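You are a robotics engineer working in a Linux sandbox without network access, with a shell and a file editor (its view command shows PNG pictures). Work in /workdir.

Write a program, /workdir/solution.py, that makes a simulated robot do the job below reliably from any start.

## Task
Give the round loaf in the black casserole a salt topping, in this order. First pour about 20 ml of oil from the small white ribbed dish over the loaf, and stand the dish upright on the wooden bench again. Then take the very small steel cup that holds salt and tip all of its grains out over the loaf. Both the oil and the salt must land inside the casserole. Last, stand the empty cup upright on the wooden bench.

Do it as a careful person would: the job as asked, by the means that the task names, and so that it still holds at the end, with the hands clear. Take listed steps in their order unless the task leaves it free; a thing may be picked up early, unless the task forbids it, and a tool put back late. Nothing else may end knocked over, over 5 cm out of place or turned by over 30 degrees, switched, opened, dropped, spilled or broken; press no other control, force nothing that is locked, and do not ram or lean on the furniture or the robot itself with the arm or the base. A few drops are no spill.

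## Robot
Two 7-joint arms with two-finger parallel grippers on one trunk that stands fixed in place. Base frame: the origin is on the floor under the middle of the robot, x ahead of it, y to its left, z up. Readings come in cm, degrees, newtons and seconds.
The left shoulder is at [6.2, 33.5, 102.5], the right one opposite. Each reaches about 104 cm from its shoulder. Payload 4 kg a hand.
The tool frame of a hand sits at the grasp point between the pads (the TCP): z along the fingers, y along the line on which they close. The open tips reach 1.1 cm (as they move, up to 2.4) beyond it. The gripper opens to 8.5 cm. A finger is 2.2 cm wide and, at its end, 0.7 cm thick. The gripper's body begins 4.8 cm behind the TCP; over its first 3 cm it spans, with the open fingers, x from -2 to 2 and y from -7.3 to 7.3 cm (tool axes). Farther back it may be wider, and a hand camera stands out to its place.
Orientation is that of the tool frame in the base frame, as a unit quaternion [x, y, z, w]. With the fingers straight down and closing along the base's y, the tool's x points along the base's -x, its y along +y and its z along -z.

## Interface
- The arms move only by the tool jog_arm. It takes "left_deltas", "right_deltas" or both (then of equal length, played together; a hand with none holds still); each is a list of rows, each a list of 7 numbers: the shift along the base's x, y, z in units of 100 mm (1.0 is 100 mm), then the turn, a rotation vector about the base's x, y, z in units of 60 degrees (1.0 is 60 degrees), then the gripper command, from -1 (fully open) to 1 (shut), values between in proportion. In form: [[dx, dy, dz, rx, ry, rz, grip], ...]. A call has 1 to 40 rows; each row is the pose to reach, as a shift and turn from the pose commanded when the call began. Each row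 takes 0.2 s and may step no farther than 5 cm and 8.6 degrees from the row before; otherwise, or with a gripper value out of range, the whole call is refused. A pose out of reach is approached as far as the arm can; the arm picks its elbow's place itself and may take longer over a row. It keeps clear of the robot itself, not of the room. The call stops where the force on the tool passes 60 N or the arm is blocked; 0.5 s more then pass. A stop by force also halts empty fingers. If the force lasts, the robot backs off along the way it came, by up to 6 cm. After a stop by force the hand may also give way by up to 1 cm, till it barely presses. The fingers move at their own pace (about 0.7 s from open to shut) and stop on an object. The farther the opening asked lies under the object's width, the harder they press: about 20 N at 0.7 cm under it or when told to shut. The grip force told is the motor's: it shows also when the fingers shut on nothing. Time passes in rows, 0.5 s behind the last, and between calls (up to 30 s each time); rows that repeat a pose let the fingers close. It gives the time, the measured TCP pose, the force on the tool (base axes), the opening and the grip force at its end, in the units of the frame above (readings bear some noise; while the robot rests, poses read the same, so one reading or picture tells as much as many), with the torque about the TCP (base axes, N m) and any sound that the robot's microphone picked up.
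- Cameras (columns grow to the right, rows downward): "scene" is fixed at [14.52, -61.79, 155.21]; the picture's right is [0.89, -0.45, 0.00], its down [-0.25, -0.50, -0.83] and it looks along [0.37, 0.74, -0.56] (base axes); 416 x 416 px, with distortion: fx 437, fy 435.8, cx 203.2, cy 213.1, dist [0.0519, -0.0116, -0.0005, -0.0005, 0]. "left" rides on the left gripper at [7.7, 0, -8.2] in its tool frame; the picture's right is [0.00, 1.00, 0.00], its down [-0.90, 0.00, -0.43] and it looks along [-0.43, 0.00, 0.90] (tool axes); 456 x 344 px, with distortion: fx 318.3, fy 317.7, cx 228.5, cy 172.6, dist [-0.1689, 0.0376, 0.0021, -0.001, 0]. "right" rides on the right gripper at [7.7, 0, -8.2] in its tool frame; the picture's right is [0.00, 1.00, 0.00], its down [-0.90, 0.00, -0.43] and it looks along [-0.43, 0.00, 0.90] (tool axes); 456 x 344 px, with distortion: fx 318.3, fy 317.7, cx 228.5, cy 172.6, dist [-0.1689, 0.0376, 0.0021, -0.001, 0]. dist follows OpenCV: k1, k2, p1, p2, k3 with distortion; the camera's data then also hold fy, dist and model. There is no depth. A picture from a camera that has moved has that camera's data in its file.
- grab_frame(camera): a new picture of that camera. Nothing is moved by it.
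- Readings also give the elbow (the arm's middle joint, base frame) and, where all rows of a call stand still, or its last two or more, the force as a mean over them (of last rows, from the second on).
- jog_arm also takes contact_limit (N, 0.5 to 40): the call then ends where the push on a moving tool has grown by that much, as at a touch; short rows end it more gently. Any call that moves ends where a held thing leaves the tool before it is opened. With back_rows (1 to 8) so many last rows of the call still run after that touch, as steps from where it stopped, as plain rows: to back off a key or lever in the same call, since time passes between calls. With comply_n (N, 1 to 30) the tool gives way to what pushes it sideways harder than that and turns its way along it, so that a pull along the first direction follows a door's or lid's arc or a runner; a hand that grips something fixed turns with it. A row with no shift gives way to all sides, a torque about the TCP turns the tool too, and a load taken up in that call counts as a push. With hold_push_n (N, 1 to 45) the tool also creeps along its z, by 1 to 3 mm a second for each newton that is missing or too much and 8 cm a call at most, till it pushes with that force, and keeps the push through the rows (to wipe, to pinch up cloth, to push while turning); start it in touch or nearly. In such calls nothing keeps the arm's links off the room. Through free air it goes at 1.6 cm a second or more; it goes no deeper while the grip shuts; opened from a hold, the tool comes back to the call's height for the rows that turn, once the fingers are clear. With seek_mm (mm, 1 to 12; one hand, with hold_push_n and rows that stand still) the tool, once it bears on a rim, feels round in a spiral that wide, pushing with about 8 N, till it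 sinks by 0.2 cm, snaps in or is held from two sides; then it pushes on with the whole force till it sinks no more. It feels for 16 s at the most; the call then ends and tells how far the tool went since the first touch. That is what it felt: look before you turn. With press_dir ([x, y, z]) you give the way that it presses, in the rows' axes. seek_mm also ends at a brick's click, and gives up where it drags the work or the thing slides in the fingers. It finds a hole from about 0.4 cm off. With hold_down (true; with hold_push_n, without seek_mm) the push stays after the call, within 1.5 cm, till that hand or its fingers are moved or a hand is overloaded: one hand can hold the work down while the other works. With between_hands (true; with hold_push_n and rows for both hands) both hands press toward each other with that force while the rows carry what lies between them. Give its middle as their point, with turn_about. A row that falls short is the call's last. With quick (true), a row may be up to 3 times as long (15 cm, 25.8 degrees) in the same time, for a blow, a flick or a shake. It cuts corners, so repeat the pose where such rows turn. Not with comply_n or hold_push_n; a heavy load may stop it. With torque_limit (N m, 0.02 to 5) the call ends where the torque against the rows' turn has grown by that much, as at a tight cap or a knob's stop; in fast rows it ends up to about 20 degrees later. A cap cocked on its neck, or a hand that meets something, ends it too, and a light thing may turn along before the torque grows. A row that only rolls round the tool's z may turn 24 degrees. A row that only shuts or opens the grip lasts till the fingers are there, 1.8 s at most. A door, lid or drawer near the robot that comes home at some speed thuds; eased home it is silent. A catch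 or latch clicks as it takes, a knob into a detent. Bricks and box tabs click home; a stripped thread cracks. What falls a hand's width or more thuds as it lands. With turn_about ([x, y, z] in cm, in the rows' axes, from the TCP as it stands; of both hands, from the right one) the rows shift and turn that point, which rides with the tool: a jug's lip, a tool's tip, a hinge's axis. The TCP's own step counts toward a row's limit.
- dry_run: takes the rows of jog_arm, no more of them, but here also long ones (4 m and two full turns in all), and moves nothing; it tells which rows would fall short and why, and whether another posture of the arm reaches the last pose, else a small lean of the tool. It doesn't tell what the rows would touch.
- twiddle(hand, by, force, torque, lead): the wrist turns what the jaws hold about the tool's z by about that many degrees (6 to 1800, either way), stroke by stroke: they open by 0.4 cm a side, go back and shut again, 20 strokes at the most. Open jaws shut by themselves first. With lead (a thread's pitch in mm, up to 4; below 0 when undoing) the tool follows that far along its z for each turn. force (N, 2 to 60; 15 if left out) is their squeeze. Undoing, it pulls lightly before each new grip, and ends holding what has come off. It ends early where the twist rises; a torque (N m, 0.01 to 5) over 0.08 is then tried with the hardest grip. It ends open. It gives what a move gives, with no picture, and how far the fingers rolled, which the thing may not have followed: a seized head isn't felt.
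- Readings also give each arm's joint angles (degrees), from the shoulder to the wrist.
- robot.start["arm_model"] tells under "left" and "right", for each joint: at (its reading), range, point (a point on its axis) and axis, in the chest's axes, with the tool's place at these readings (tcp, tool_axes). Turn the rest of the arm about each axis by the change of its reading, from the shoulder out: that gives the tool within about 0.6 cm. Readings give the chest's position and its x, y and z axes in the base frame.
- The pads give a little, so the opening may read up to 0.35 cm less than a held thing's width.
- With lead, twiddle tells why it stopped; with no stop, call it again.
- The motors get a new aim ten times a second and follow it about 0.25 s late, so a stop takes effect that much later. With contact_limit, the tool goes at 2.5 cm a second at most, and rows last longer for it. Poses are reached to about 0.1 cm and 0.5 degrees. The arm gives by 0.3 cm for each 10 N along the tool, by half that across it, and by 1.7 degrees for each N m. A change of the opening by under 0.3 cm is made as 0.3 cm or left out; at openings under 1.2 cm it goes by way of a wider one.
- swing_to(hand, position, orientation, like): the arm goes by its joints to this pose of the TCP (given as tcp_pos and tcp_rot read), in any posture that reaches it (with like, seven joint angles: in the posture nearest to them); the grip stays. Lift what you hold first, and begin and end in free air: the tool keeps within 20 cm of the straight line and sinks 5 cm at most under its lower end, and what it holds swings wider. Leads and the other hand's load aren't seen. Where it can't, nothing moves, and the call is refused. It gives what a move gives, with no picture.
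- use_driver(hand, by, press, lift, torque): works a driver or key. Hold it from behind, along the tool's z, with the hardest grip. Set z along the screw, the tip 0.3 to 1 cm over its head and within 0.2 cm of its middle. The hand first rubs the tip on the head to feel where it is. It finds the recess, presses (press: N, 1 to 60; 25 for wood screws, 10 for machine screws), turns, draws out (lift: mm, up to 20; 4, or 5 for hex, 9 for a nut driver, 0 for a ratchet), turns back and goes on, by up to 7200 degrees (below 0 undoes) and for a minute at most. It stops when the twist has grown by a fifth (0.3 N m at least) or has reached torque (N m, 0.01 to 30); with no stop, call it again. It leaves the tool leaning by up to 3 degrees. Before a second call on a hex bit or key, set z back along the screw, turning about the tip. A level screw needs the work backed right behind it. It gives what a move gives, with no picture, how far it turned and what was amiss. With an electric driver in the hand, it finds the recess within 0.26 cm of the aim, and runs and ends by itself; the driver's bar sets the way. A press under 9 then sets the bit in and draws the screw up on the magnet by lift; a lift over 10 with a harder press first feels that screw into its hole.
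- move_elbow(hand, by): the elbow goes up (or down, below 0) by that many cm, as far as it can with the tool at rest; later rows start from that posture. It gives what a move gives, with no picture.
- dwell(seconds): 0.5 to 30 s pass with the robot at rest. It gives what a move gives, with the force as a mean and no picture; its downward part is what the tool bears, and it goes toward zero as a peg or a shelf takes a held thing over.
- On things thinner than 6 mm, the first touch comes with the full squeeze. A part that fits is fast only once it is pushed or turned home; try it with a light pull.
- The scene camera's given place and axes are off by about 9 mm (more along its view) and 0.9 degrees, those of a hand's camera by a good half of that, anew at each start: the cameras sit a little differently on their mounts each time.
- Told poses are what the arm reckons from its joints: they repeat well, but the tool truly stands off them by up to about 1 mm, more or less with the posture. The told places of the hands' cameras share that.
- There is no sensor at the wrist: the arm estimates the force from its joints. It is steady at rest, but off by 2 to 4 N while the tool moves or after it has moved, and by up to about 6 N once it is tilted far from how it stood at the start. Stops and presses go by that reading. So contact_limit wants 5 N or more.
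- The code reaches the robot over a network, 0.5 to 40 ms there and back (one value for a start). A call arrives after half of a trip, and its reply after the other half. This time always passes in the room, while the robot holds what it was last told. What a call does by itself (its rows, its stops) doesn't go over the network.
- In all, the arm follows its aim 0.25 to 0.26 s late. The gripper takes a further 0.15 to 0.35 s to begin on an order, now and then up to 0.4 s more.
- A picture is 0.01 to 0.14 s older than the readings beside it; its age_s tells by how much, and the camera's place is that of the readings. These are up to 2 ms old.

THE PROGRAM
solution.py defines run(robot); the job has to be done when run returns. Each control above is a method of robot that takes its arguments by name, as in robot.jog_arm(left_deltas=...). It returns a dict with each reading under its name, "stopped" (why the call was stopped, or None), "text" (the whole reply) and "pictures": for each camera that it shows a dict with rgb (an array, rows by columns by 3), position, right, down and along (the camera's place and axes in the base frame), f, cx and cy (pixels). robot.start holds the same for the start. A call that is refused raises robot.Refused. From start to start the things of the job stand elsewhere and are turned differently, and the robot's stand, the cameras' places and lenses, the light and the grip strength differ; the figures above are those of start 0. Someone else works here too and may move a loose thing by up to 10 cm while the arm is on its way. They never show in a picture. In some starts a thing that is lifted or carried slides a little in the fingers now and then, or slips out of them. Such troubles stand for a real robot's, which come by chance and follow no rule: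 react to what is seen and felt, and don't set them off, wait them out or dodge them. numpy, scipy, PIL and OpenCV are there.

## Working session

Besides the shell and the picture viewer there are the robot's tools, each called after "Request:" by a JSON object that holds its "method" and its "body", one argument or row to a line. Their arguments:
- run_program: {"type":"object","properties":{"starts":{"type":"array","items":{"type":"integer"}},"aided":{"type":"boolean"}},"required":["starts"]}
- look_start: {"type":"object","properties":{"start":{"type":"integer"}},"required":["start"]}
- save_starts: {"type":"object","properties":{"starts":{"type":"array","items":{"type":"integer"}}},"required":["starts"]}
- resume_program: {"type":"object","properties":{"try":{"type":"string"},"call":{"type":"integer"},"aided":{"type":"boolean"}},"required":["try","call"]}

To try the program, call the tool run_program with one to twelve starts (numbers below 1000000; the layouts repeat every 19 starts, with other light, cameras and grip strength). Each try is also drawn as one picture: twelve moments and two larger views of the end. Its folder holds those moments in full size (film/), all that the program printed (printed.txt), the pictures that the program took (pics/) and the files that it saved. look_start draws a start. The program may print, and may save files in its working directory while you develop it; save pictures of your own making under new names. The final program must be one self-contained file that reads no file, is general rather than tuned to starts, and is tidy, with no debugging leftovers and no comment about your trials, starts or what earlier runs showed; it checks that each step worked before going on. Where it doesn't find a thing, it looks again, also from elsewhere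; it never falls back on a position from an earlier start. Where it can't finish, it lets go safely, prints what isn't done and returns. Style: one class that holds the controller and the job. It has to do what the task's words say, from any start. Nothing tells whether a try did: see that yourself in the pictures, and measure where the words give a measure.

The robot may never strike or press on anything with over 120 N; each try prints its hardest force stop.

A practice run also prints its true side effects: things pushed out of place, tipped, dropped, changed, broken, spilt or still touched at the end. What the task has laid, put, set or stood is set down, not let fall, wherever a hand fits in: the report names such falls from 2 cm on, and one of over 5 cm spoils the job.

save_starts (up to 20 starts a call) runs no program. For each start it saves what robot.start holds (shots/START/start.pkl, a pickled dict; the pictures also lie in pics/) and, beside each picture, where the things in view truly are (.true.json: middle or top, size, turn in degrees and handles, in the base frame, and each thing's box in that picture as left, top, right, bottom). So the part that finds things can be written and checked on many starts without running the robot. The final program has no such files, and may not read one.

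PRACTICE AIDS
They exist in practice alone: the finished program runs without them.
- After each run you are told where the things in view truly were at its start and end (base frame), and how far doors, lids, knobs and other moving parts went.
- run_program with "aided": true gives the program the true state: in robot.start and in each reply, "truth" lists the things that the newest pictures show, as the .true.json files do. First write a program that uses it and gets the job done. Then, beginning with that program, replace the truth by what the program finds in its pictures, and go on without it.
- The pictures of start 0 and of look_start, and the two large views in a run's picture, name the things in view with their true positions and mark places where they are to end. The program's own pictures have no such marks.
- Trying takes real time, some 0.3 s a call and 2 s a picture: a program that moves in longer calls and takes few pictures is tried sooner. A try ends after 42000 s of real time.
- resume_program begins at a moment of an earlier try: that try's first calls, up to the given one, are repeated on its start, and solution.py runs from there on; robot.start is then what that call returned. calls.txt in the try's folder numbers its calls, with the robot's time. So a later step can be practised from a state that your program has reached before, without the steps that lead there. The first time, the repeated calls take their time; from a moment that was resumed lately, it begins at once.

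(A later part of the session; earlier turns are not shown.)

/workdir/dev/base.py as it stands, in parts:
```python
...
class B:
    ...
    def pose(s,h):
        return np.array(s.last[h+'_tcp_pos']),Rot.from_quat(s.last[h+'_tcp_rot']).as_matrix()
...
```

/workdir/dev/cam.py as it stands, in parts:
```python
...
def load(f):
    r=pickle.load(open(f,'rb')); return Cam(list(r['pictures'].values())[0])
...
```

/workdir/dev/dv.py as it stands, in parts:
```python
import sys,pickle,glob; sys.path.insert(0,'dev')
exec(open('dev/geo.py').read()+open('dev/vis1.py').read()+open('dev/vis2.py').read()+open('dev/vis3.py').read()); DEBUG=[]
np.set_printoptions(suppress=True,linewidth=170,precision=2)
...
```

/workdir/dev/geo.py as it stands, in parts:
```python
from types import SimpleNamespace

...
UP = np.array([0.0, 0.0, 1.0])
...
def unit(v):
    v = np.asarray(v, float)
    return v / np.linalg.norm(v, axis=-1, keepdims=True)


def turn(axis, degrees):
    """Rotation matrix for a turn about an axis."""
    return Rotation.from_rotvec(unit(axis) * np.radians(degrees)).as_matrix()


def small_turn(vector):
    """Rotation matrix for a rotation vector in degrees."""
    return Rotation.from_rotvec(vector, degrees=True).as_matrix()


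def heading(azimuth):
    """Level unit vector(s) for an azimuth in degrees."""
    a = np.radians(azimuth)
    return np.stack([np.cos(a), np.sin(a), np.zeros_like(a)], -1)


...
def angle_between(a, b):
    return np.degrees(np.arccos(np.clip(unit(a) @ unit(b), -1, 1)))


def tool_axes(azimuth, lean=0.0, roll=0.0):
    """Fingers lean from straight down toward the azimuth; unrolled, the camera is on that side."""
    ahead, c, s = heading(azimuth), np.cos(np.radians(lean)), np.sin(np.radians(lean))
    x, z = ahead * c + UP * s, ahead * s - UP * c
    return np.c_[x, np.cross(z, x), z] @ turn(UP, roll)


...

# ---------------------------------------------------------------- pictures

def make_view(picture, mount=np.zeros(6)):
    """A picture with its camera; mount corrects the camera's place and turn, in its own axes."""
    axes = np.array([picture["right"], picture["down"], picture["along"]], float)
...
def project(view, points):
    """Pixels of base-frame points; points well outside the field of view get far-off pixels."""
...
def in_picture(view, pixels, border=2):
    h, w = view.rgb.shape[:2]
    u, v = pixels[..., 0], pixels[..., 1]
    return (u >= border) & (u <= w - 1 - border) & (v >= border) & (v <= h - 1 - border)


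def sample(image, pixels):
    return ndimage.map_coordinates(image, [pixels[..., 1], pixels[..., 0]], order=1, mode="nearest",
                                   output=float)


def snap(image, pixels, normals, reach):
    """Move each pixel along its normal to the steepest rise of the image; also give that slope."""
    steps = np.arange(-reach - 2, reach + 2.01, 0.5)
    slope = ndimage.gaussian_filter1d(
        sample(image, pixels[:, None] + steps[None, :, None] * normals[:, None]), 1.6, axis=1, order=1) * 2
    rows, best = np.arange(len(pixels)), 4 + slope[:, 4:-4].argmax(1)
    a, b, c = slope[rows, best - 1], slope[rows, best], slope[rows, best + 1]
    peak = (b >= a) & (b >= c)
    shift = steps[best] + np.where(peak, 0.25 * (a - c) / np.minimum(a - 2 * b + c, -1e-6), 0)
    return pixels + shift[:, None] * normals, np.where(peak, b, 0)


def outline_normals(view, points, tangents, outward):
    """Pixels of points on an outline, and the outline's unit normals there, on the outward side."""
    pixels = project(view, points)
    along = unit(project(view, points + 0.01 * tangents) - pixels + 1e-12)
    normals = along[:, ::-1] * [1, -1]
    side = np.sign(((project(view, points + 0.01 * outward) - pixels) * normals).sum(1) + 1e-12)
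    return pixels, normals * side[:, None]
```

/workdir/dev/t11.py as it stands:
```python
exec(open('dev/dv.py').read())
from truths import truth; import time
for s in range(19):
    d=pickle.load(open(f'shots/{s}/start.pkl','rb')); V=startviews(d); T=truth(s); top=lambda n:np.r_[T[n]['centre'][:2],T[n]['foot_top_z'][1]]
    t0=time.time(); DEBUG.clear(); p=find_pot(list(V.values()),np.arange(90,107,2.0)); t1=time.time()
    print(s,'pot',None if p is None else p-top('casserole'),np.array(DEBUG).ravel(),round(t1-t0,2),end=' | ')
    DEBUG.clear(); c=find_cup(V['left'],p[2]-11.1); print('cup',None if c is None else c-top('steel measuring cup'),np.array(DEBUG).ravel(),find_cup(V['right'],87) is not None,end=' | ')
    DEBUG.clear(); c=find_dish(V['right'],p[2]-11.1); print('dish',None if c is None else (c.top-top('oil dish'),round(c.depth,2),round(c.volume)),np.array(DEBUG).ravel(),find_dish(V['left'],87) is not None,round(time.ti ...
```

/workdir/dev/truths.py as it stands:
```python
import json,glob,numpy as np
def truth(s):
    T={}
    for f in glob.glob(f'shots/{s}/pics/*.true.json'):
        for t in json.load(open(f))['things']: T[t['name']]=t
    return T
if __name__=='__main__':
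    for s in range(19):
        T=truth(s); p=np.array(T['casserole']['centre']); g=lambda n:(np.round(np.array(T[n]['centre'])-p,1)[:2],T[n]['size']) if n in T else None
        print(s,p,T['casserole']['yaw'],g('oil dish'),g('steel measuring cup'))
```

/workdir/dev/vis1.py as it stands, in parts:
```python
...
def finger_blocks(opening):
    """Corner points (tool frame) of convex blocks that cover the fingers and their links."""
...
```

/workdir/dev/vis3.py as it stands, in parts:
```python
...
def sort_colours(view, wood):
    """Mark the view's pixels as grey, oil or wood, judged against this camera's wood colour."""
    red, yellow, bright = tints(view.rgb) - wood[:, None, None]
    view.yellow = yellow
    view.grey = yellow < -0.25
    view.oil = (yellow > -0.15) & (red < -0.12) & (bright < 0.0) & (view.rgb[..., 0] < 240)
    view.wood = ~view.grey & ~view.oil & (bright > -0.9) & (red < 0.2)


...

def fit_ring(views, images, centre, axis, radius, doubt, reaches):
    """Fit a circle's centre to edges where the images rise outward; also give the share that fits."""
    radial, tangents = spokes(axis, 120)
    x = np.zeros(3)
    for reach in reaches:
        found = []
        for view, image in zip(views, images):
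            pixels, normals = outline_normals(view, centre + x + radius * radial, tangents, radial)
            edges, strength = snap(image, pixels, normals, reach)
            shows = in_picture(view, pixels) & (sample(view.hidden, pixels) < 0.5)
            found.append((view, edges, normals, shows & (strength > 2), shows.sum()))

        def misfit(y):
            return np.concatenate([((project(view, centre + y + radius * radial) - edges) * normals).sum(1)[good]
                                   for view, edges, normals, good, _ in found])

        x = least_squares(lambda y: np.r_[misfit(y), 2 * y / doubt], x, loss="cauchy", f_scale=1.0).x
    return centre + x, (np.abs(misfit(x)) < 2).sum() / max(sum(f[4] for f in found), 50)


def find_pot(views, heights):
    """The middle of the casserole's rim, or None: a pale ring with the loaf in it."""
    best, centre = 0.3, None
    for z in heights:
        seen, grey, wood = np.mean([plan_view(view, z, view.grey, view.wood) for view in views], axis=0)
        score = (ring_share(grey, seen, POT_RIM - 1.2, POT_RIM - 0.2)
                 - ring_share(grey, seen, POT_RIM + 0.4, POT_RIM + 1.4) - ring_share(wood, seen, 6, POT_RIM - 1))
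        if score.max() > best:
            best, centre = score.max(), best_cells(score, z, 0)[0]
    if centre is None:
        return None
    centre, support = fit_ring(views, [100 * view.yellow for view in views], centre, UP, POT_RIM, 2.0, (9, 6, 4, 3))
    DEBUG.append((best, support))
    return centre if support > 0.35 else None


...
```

View /workdir/dev/v.png

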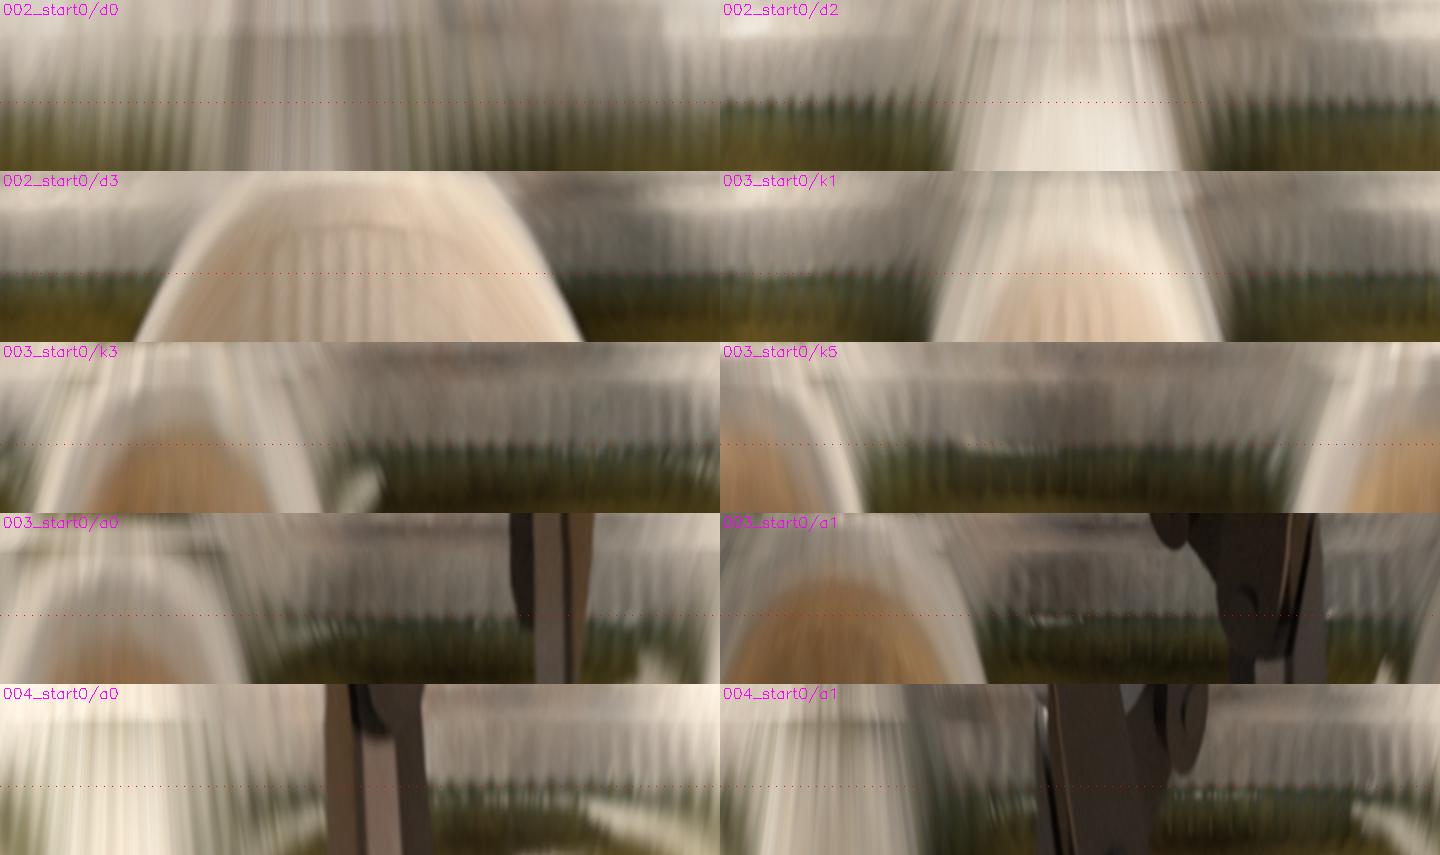

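```bash
cd /workdir; cat > dev/t15.py <<'EOF'
exec(open('dev/dv.py').read())
from truths import truth
def hand_points(opening):
    ring=heading(np.arange(0,360,30))[:,:2]
    body=[np.c_[3.9*ring,np.full(12,z)] for z in np.arange(-7,-32,-3)]
    boxes=[np.array(np.meshgrid(x,y,z)).reshape(3,-1).T for x,y,z in(((6.5,9.8),(-2,0,2),(-8,-11)),((3.6,8),(-4.6,0,4.6),(-13.4,-16.4)),((-5.5,),(-2,2),(-8,-11.7)))]
    return np.vstack(finger_blocks(opening)+body+boxes)
def cyl(P,c,r,top):
    d=np.linalg.norm(P[:,:2]-c,axis=1)-r; h=P[:,2]-top
    return np.where(h>0,np.hypot(np.maximum(d,0),h),d).min()
def trueclear(P,pot):
    o=pot[:2]
    return dict(pot=min(cyl(P,o,12.2,98.1),*[cyl(P,o+[-12.4,y],3,97.5) for y in(-2,2)]),jar=cyl(P,o+[-6.6,35],5.6,103.8),bowl=cyl(P,o+[6.6,29.9],8.25,97.6),mug=cyl(P,o+[4.2,31.7],4.3,107.4),sj=cyl(P,o+[-.3,-54],4.3,95.5))
if __name__=='__main__':
  AZ=np.arange(-60,91,15); print(' '*22,AZ.astype(float))
  for s in range(19):
    T=truth(s); pot=np.array(T['casserole']['centre']); cup=np.r_[T['steel measuring cup']['centre'][:2],89.6]
    for al in(40,) if s not in(14,5,0) else (25,40,50):
        c=[min(trueclear(cup+hand_points(6.8)@tool_axes(az,al).T,pot).values()) for az in AZ]
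        w=[np.linalg.norm(cup-31*tool_axes(az,al)[:,2]-[6.2,33.5,102.5]) for az in AZ]
        print(f'{s:2d}',al,cup[:2],np.round(c,1),int(min(w)))
EOF
python3 dev/t15.py; python3 -c "
import pickle,pprint;d=pickle.load(open('shots/0/start.pkl','rb'));pprint.pprint(d['arm_model'],width=200);print(d.keys())"
```

```text
                       [-60. -45. -30. -15.   0.  15.  30.  45.  60.  75.  90.]
 0 25 [49.9 26.3] [-3.1 -2.9 -2.9 -1.9 -1.3 -0.6  0.7  0.1 -0.6 -0.6 -0.4] 34
 0 40 [49.9 26.3] [-3.6 -4.2 -2.8 -1.7 -1.1 -0.   0.6  1.1  2.   2.1  1.4] 26
 0 50 [49.9 26.3] [-4.  -4.5 -2.9 -1.5 -0.9  0.3  0.6  1.1  2.   0.6 -1.1] 21
 1 40 [40.4 31. ] [-2.5 -1.1  0.   0.6  1.8  2.2  2.8  3.6  4.1  4.   3. ] 18
 2 40 [43.4 28.9] [4.5 5.4 6.5 5.6 5.1 4.3 3.4 2.6 1.3 0.3 0.3] 20
 3 40 [41.9 24.4] [-1.8 -1.   0.3  1.1  1.9  2.9  3.4  4.1  3.2  3.1  1.2] 20
 4 40 [45.6 31.2] [-2.8 -1.4 -0.2  0.3  1.5  1.9  2.5  3.4  3.8  3.7  3. ] 22
 5 25 [58.1 24.6] [ 0.2  1.1  1.7  0.5 -0.3 -0.9 -1.8 -2.5 -2.1 -3.4 -4.3] 42
 5 40 [58.1 24.6] [-1.6  1.2  1.5  1.  -0.1 -0.6 -1.8 -3.2 -3.5 -4.6 -6. ] 34
 5 50 [58.1 24.6] [-3.1  0.9  1.5  1.2  0.1 -0.6 -1.8 -3.5 -4.1 -5.6 -8.5] 29
 6 40 [42.7 31. ] [-3.5 -2.7 -1.5 -0.6  0.2  1.2  1.6  2.4  3.   3.4  2. ] 19
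 7 40 [55.7 31.8] [-1.6  0.3  0.8  2.2  3.   2.3  1.3 -0.1 -0.8 -1.3 -3.1] 31
 8 40 [43.2 30.5] [-0.4  0.9  1.7  2.5  3.5  3.9  4.7  5.3  5.6  5.2  4. ] 20
 9 40 [46.4 26. ] [ 1.6  2.   3.5  4.5  4.8  3.7  3.1  1.9  0.6  0.2 -0.9] 23
10 40 [38.6 30.7] [2.8 3.9 5.2 5.9 6.3 5.4 4.6 3.7 2.3 1.5 1.2] 16
11 40 [50.4 26.2] [-1.1  0.9  1.4  2.9  2.6  1.8  0.9 -0.5 -1.2 -1.6 -3.4] 27
12 40 [44.  30.1] [-2.4 -2.8 -1.4 -0.2  0.3  1.4  2.   2.6  2.9  2.3  0.7] 21
13 40 [49.6 32.5] [-1.1 -0.4  0.6  1.8  2.7  3.3  2.5  1.   0.3 -0.1 -1.9] 25
14 25 [61.4 19.3] [-2.  -1.  -0.3 -0.9 -1.4 -2.1 -3.1 -3.  -3.6 -4.9 -4.7] 46
14 40 [61.4 19.3] [-2.4 -1.  -0.1 -0.5 -1.2 -2.1 -3.5 -4.2 -4.4 -6.5 -6.5] 38
14 50 [61.4 19.3] [-5.2 -1.2 -0.  -0.2 -1.1 -2.1 -3.7 -4.8 -5.4 -8.4 -9.6] 33
15 40 [42.2 26.5] [3.  4.4 5.5 6.1 7.2 6.9 6.1 5.3 3.9 3.  2.6] 20
16 40 [45. 35.] [-1.5 -0.1  1.1  1.6  2.7  3.2  3.9  4.7  4.7  4.4  2.6] 21
17 40 [46.8 25.1] [ 2.1  2.7  4.   4.3  3.9  2.8  2.2  1.  -0.4 -0.7 -1.8] 24
18 40 [50.2 25.3] [ 2.6  3.3  4.7  5.5  5.1  4.   3.3  2.3  0.9  0.2 -0.4] 27
{'left': {'at': [25.69, 5.84, -7.93, 65.98, 0.87, 108.26, 146.87],
          'axis': [[0.0, 0.0, -1.0], [0.4335, 0.9011, 0.0], [0.0917, -0.0441, 0.9948], [0.553, 0.833, -0.014], [0.7937, -0.5217, 0.3128], [0.5491, 0.8357, 0.0004], [-0.0002, 0.0006, -1.0]],
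          'point': [[6.0, 33.0, -12.84], [6.23, 33.48, 0.0], [8.44, 33.13, 20.93], [10.02, 31.67, 41.87], [26.21, 20.27, 48.4], [34.61, 14.73, 51.71], [34.59, 14.72, 34.96]],
          'range': [[-175.0, 175.0], [-126.0, 126.0], [-175.0, 175.0], [2.0, 145.0], [-175.0, 175.0], [-117.0, 117.0], [-175.0, 175.0]],
          'slides': [False, False, False, False, False, False, False],
          'tcp': [34.59, 14.73, 20.76],
          'tool_axes': [[-1.0, 0.0031, 0.0002], [0.0031, 1.0, 0.0006], [-0.0002, 0.0006, -1.0]]},
 'right': {'at': [30.05, 6.79, -3.86, 64.84, 0.52, 108.4, 146.28],
           'axis': [[0.0, 0.0, 1.0], [-0.5008, 0.8656, 0.0], [-0.1023, -0.0592, -0.993], [-0.5576, 0.8301, 0.008], [-0.7891, -0.527, -0.3155], [-0.5552, 0.8317, -0.0006], [-0.0002, 0.0007, 1.0]],
           'point': [[6.0, -33.0, -12.84], [6.27, -33.47, 0.0], [8.74, -32.77, 20.89], [10.54, -31.0, 41.79], [26.63, -19.48, 48.37], [34.98, -13.89, 51.71], [34.97, -13.88, 34.96]],
           'range': [[-175.0, 175.0], [-126.0, 126.0], [-175.0, 175.0], [2.0, 145.0], [-175.0, 175.0], [-117.0, 117.0], [-175.0, 175.0]],
           'slides': [False, False, False, False, False, False, False],
           'tcp': [34.97, -13.89, 20.76],
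           'tool_axes': [[-1.0, -0.0001, -0.0002], [-0.0001, 1.0, -0.0007], [0.0002, -0.0007, -1.0]]}}
dict_keys(['stopped', 'text', 'clock', 'left_tcp_pos', 'left_tcp_rot', 'left_force', 'left_wrist_torque', 'left_grip_width', 'left_grip_force', 'left_joint angles', 'left_elbow', 'right_tcp_pos', 'right_tcp_rot', 'right_force', 'right_wrist_torque', 'right_grip_width', 'right_grip_force', 'right_joint angles', 'right_elbow', 'chest position', 'chest axes', 'pictures', 'arm_model'])
```

```bash
cd /workdir; python3 - <<'EOF'
s=open('dev/geo.py').read()
s=s.replace('''def snap(image, pixels, normals, reach):
    """Move each pixel along its normal to the steepest rise of the image; also give that slope."""
    steps = np.arange(-reach - 2, reach + 2.01, 0.5)
    slope = ndimage.gaussian_filter1d(
        sample(image, pixels[:, None] + steps[None, :, None] * normals[:, None]), 1.6, axis=1, order=1) * 2
''','''def shown(view, pixels):
    return in_picture(view, pixels) & (sample(view.hidden, pixels) < 0.5)


def snap(image, pixels, normals, reach, past_glints=False):
    """Move each pixel along its normal to the steepest rise of the image; also give that slope."""
    steps = np.arange(-reach - 2, reach + 2.01, 0.5)
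    profiles = sample(image, pixels[:, None] + steps[None, :, None] * normals[:, None])
    if past_glints:
        profiles = np.minimum.accumulate(profiles[:, ::-1], axis=1)[:, ::-1]
    slope = 2 * ndimage.gaussian_filter1d(profiles, 1.6, axis=1, order=1)
''')
s=s.replace('''def tool_axes(''','''def spokes(axis, count):
    """Radial and tangential unit vectors round an axis."""
    first = unit(np.cross([0.1, 1, 0], axis))
    radial = heading(np.arange(count) * 360 / count)[:, :2] @ [first, np.cross(axis, first)]
    return radial, np.cross(axis, radial)


def turn_onto(a, b):
    """The smallest turn that takes direction a to direction b."""
    return turn(np.cross(a, b) + 1e-12, angle_between(a, b))


def tool_axes(''')
s=s.replace('''

# ---------------------------------------------------------------- pictures
''','''

def shifted(pose, by):
    return pose[0] + by, pose[1]


def pose_with(point, place, axes):
    """The pose with these axes that brings a point of the tool frame to a place."""
    return place - axes @ point, axes


def glide(start, end, step, swing):
    """Poses from start to end, easing in and out, at most step cm and swing degrees apart."""
    shift, spin = end[0] - start[0], Rotation.from_matrix(end[1] @ start[1].T).as_rotvec(degrees=True)
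    count = int(1.3 * max(np.linalg.norm(shift) / step, np.linalg.norm(spin) / swing)) + 1
    t = np.arange(1, count + 1) / count
    return [(start[0] + s * shift, small_turn(s * spin) @ start[1]) for s in 0.4 * t + 0.6 * t * t * (3 - 2 * t)]


# ---------------------------------------------------------------- pictures
''')
s+='''

def best_circle(view, image, centres, axes, radius):
    """Which of these circles has the steadiest outward rise of the image along it."""
    radial = spokes(np.mean(axes, axis=0), 48)[0]
    radial = unit(radial - (axes @ radial.T)[..., None] * axes[:, None])
    inner, outer = (project(view, centres[:, None] + (radius + gap) * radial) for gap in (-0.08, 0.08))
    rise = np.tanh((sample(image, outer) - sample(image, inner)) / 15)
    return int(np.argmax((rise * shown(view, outer)).sum(1)))


def fit_ring(views, images, centre, axis, radius, doubt, reaches):
    """Fit a circle's centre to edges where the images rise outward; also give the share that fits."""
    radial, tangents = spokes(axis, 120)
    ring, x = centre + radius * radial, np.zeros(3)
    for reach in reaches:
        found = []
        for view, image in zip(views, images):
            pixels, normals = outline_normals(view, ring + x, tangents, radial)
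            edges, strength = snap(image, pixels, normals, reach)
            shows = shown(view, pixels)
            found.append((view, edges, normals, shows & (strength > 2), shows.sum()))

        def misfit(y):
            return np.concatenate([((project(view, ring + y) - edges) * normals).sum(1)[good]
                                   for view, edges, normals, good, _ in found])

        x = least_squares(lambda y: np.r_[misfit(y), 2 * y / doubt], x, loss="cauchy").x
    return centre + x, (np.abs(misfit(x)) < 2).sum() / max(sum(f[4] for f in found), 50)
'''
open('dev/geo.py','w').write(s)

s=open('dev/vis1.py').read()
s+='''

def hand_points(opening):
    """Points on the outside of the hand, its camera and the wrist (tool frame)."""
    wrist = [3.9 * heading(np.arange(0, 360, 30)) + z * UP for z in range(-31, -6, 3)]
    boxes = [((6.5, 9.8), (-2, 2), (-8, -11)), ((3.6, 8), (-4.6, 0, 4.6), (-13.4, -16.4)),
             ((-5.5,), (-2, 2), (-8, -11.7))]
    return np.vstack(finger_blocks(opening) + wrist + [list(product(*box)) for box in boxes])
'''
open('dev/vis1.py','w').write(s)
s=open('dev/geo.py').read().replace("from types import","from itertools import product\nfrom types import")
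open('dev/geo.py','w').write(s)
EOF
cat > dev/vis2.py <<'EOF'


# ---------------------------------------------------------------- the oil dish

DISH_RIM, DISH_BEAD, DISH_HEIGHT, DISH_FLOOR = 4.25, 0.25, 4.6, 3.75
DISH_WALL = ([-DISH_FLOOR, -1.1, -0.7, 0.0], [3.75, 3.88, 4.0, 4.05])


def wall_radius(z):
    """Inner radius of the dish at a height counted from its top."""
    return np.interp(z, *DISH_WALL)


def oil_volume(depth, tilt=0.0):
    """Millilitres under a surface that crosses the dish's axis `depth` below its top."""
    z = -DISH_FLOOR * (np.arange(1000) + 0.5) / 1000
    r = wall_radius(z)
    cut = np.clip((z + depth) / max(np.tan(np.radians(tilt)), 1e-3) / r, -1, 1)
    return float((r * r * (np.arccos(cut) - cut * np.sqrt(1 - cut * cut))).mean() * DISH_FLOOR)


def level_for(volume, tilt):
    """The depth at which that much oil stands in the dish."""
    return brentq(lambda depth: oil_volume(depth, tilt) - max(volume, 0.1), -5, 20)


def tilt_that_keeps(volume):
    """The tilt at which the dish runs over until that much oil is left in it."""
    return brentq(lambda tilt: oil_volume(3.75 * np.tan(np.radians(tilt)), tilt) - max(volume, 3), 0, 85)


def dish_outlines(view, top, axis, depth):
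    """The rim's outer edge and the oil's edge: points, and which of them the camera can see."""
    radial, _ = spokes(axis, 120)
    bead = top - DISH_BEAD * axis + DISH_RIM * radial
    sight = unit(bead - view.eye)
    out, down = (sight * radial).sum(1), -sight @ axis
    rim = bead + DISH_BEAD * unit(radial * down[:, None] + axis * out[:, None])
    z = np.full(len(radial), -depth)
    for _ in range(3):
        z = -depth - wall_radius(z) * radial[:, 2] / axis[2]
    oil = top + z[:, None] * axis + wall_radius(z)[:, None] * radial
    shows = (z > 0.15 - DISH_FLOOR) & (z < -0.3) & (out > 0.1)
    return (rim, out > -0.06), (oil, shows)


def oil_depth(view, top, axis):
    """Rough depth of the oil: where the far wall, followed downward, first turns dark."""
    depths = np.arange(1.2, DISH_FLOOR, 0.04)
    outlines = [dish_outlines(view, top, axis, depth)[1] for depth in depths]
    pixels = project(view, [points for points, _ in outlines])
    clear = shown(view, pixels).all(0) & outlines[len(depths) // 2][1]
    darkest = np.minimum.accumulate(sample(view.rgb[..., 2], pixels[:, clear]), axis=0).sum(1)
    return depths[ndimage.gaussian_filter1d(darkest, 2, order=1).argmin()]


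def fit_dish(view, top, axis, depth, play, reaches, pivot=None):
    """Fit the dish's place, lean and oil level to its edges, or without a depth to its rim alone.

    play is the doubt of the given state: sideways and in height (cm), in its lean about the pivot
    (degrees) and in depth (cm).
    """
    blue = view.rgb[..., 2].astype(np.float32)
    depth, pivot = depth or 3 * DISH_FLOOR, top if pivot is None else pivot
    doubt = np.array([play[0], play[0], play[1], play[2], play[2], play[3]])

    def state(x):
        lean = small_turn([x[3], x[4], 0])
        return pivot + lean @ (top - pivot) + x[:3], lean @ axis, depth + x[5]

    x = np.zeros(6)
    for reach in reaches:
        radial, tangents = spokes(state(x)[1], 120)
        found = []
        for (points, shows), is_oil in zip(dish_outlines(view, *state(x)), (False, True)):
            pixels, normals = outline_normals(view, points, tangents, radial)
            edges, strength = snap(blue if is_oil else -blue, pixels, normals, reach, past_glints=is_oil)
            shows &= shown(view, pixels)
            found.append((edges, normals, shows & (strength > 2.5), shows.sum()))

        def misfits(y):
            return [((project(view, points) - edges) * normals).sum(1)[good]
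                    for (points, _), (edges, normals, good, _) in zip(dish_outlines(view, *state(y)), found)]

        x = least_squares(lambda y: np.concatenate(misfits(y) + [2 * y / doubt]), x, x_scale=doubt,
                          loss="soft_l1", f_scale=0.7).x
    support = [(np.abs(m) < 1.5).sum() / max(f[3], 20) for m, f in zip(misfits(x), found)]
    found_top, found_axis, found_depth = state(x)
    return SimpleNamespace(top=found_top, axis=found_axis, depth=found_depth,
                           rim_support=support[0], oil_support=support[1],
                           volume=oil_volume(found_depth, angle_between(found_axis, UP)))
EOF
python3 - <<'EOF'
import re
s=open('/workdir/dev/vis3.py').read()
a=s.index('def fit_ring'); b=s.index('def find_pot'); s=s[:a]+s[b:]
s=s.replace("    view.yellow = yellow\n","    view.yellow = 100 * yellow\n").replace("[100 * view.yellow for view in views]","[view.yellow for view in views]")
open('/workdir/dev/vis3.py','w').write(s)
EOF
python3 dev/t12.py | tail -14; python3 dev/t11.py | sed 's/.*| dish//'
```

```text
002_start0/d0 (array([-0.21,  0.08,  0.04]), np.float64(2.478), 57.1) [0.66 1.   1.  ] [-5.63  2.79 30.82]
002_start0/d1 (array([-0.14,  0.08,  0.22]), np.float64(2.391), 61.1) [0.77 0.99 0.94] [ 0.31  0.24 15.81]
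002_start0/d2 (array([-0.18, -0.05, -0.02]), np.float64(2.333), 63.8) [0.97 1.   1.  ] [-7.26  0.21 14.18]
002_start0/d3 (array([-0.15, -0.08, -0.02]), np.float64(2.346), 63.2) [0.27 1.   0.88] [-17.57   0.13  11.67]
003_start0/k0 (array([-0.15,  0.04,  0.18]), np.float64(2.416), 60.0) [0.99 1.   0.93] [-1.25  0.2  16.33]
003_start0/k1 (array([-0.1 , -0.01,  0.01]), np.float64(2.34), 63.4) [0.9 1.  1. ] [-9.31  0.16 13.59]
003_start0/k2 (array([-0.02,  0.12,  0.07]), np.float64(2.4), 60.7) [0.98 1.   1.  ] [ 0.21  1.24 16.3 ]
003_start0/k3 (array([-0.04,  0.05, -0.04]), np.float64(2.364), 62.3) [0.74 1.   0.86] [ 0.18  9.28 13.45]
003_start0/k4 (array([0.1 , 0.05, 0.03]), np.float64(2.418), 59.9) [0.97 1.   0.96] [ 1.24 -0.21 16.25]
003_start0/k5 (array([0.16, 0.03, 0.07]), np.float64(2.41), 60.2) [0.86 1.   0.92] [ 9.35 -0.04 13.58]
003_start0/a0 (array([-0.06, -0.  , -0.07]), np.float64(2.391), 61.1) [0.68 1.   0.78] [ 4.35  7.16 13.53]
003_start0/a1 (array([-0.02,  0.02, -0.07]), np.float64(2.318), 64.4) [0.5  1.   0.79] [4.35 7.13 8.49]
004_start0/a0 (array([0.09, 0.05, 0.03]), np.float64(2.298), 65.4) [0.97 1.   1.  ] [ 2.66  4.62 15.67]
004_start0/a1 (array([ 0.05,  0.02, -0.05]), np.float64(2.323), 64.2) [0.78 0.99 0.98] [ 2.85  4.59 10.53]
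 (array([-0.45, -0.  ,  0.25]), np.float64(2.44), 59) [0.26 1.   0.98] False 0.34
 (array([-0.36,  0.02,  0.27]), np.float64(2.43), 59) [0.41 1.   0.98] True 0.39
 (array([ 0.08, -0.01, -0.16]), np.float64(2.45), 58) [0.74 1.   0.98] True 0.47
 (array([ 0.02, -0.14, -0.26]), np.float64(2.41), 60) [0.85 1.   0.97] False 0.29
 (array([-0.05, -0.03, -0.05]), np.float64(2.09), 75) [0.31 1.   1.  ] False 0.32
 (array([-0.14,  0.  ,  0.19]), np.float64(2.06), 77) [0.33 1.   0.98] False 0.39
 (array([-0.24,  0.06,  0.19]), np.float64(2.67), 49) [0.71 1.   1.  ] True 0.46
 (array([-0.03, -0.08, -0.01]), np.float64(2.03), 78) [0.21 1.   1.  ] True 0.48
 (array([-0.39,  0.29,  0.19]), np.float64(2.34), 64) [0.78 1.   1.  ] False 0.49
 (array([-0.12, -0.16,  0.12]), np.float64(2.41), 60) [0.72 1.   0.95] False 0.42
 (array([-0.01,  0.06, -0.1 ]), np.float64(2.41), 60) [0.9 1.  1. ] False 0.4
 (array([ 0.16, -0.59, -0.2 ]), np.float64(2.15), 72) [0.27 1.   1.  ] False 0.41
 None [] False 0.23
 (array([-0.4 , -0.05, -0.14]), np.float64(2.44), 59) [0.7 1.  1. ] True 0.46
 (array([ 0.1 , -0.25, -0.21]), np.float64(2.68), 48) [0.57 1.   1.  ] False 0.34
 (array([-0.09,  0.11, -0.19]), np.float64(2.2), 70) [0.74 1.   1.  ] False 0.33
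 (array([ 0.02, -0.08, -0.28]), np.float64(2.48), 57) [0.72 1.   1.  ] True 0.4
 (array([-0.18,  0.07,  0.25]), np.float64(2.34), 63) [0.34 1.   1.  ] False 0.39
 (array([-0.11, -0.2 ,  0.03]), np.float64(2.19), 70) [0.29 1.   1.  ] True 0.45
```

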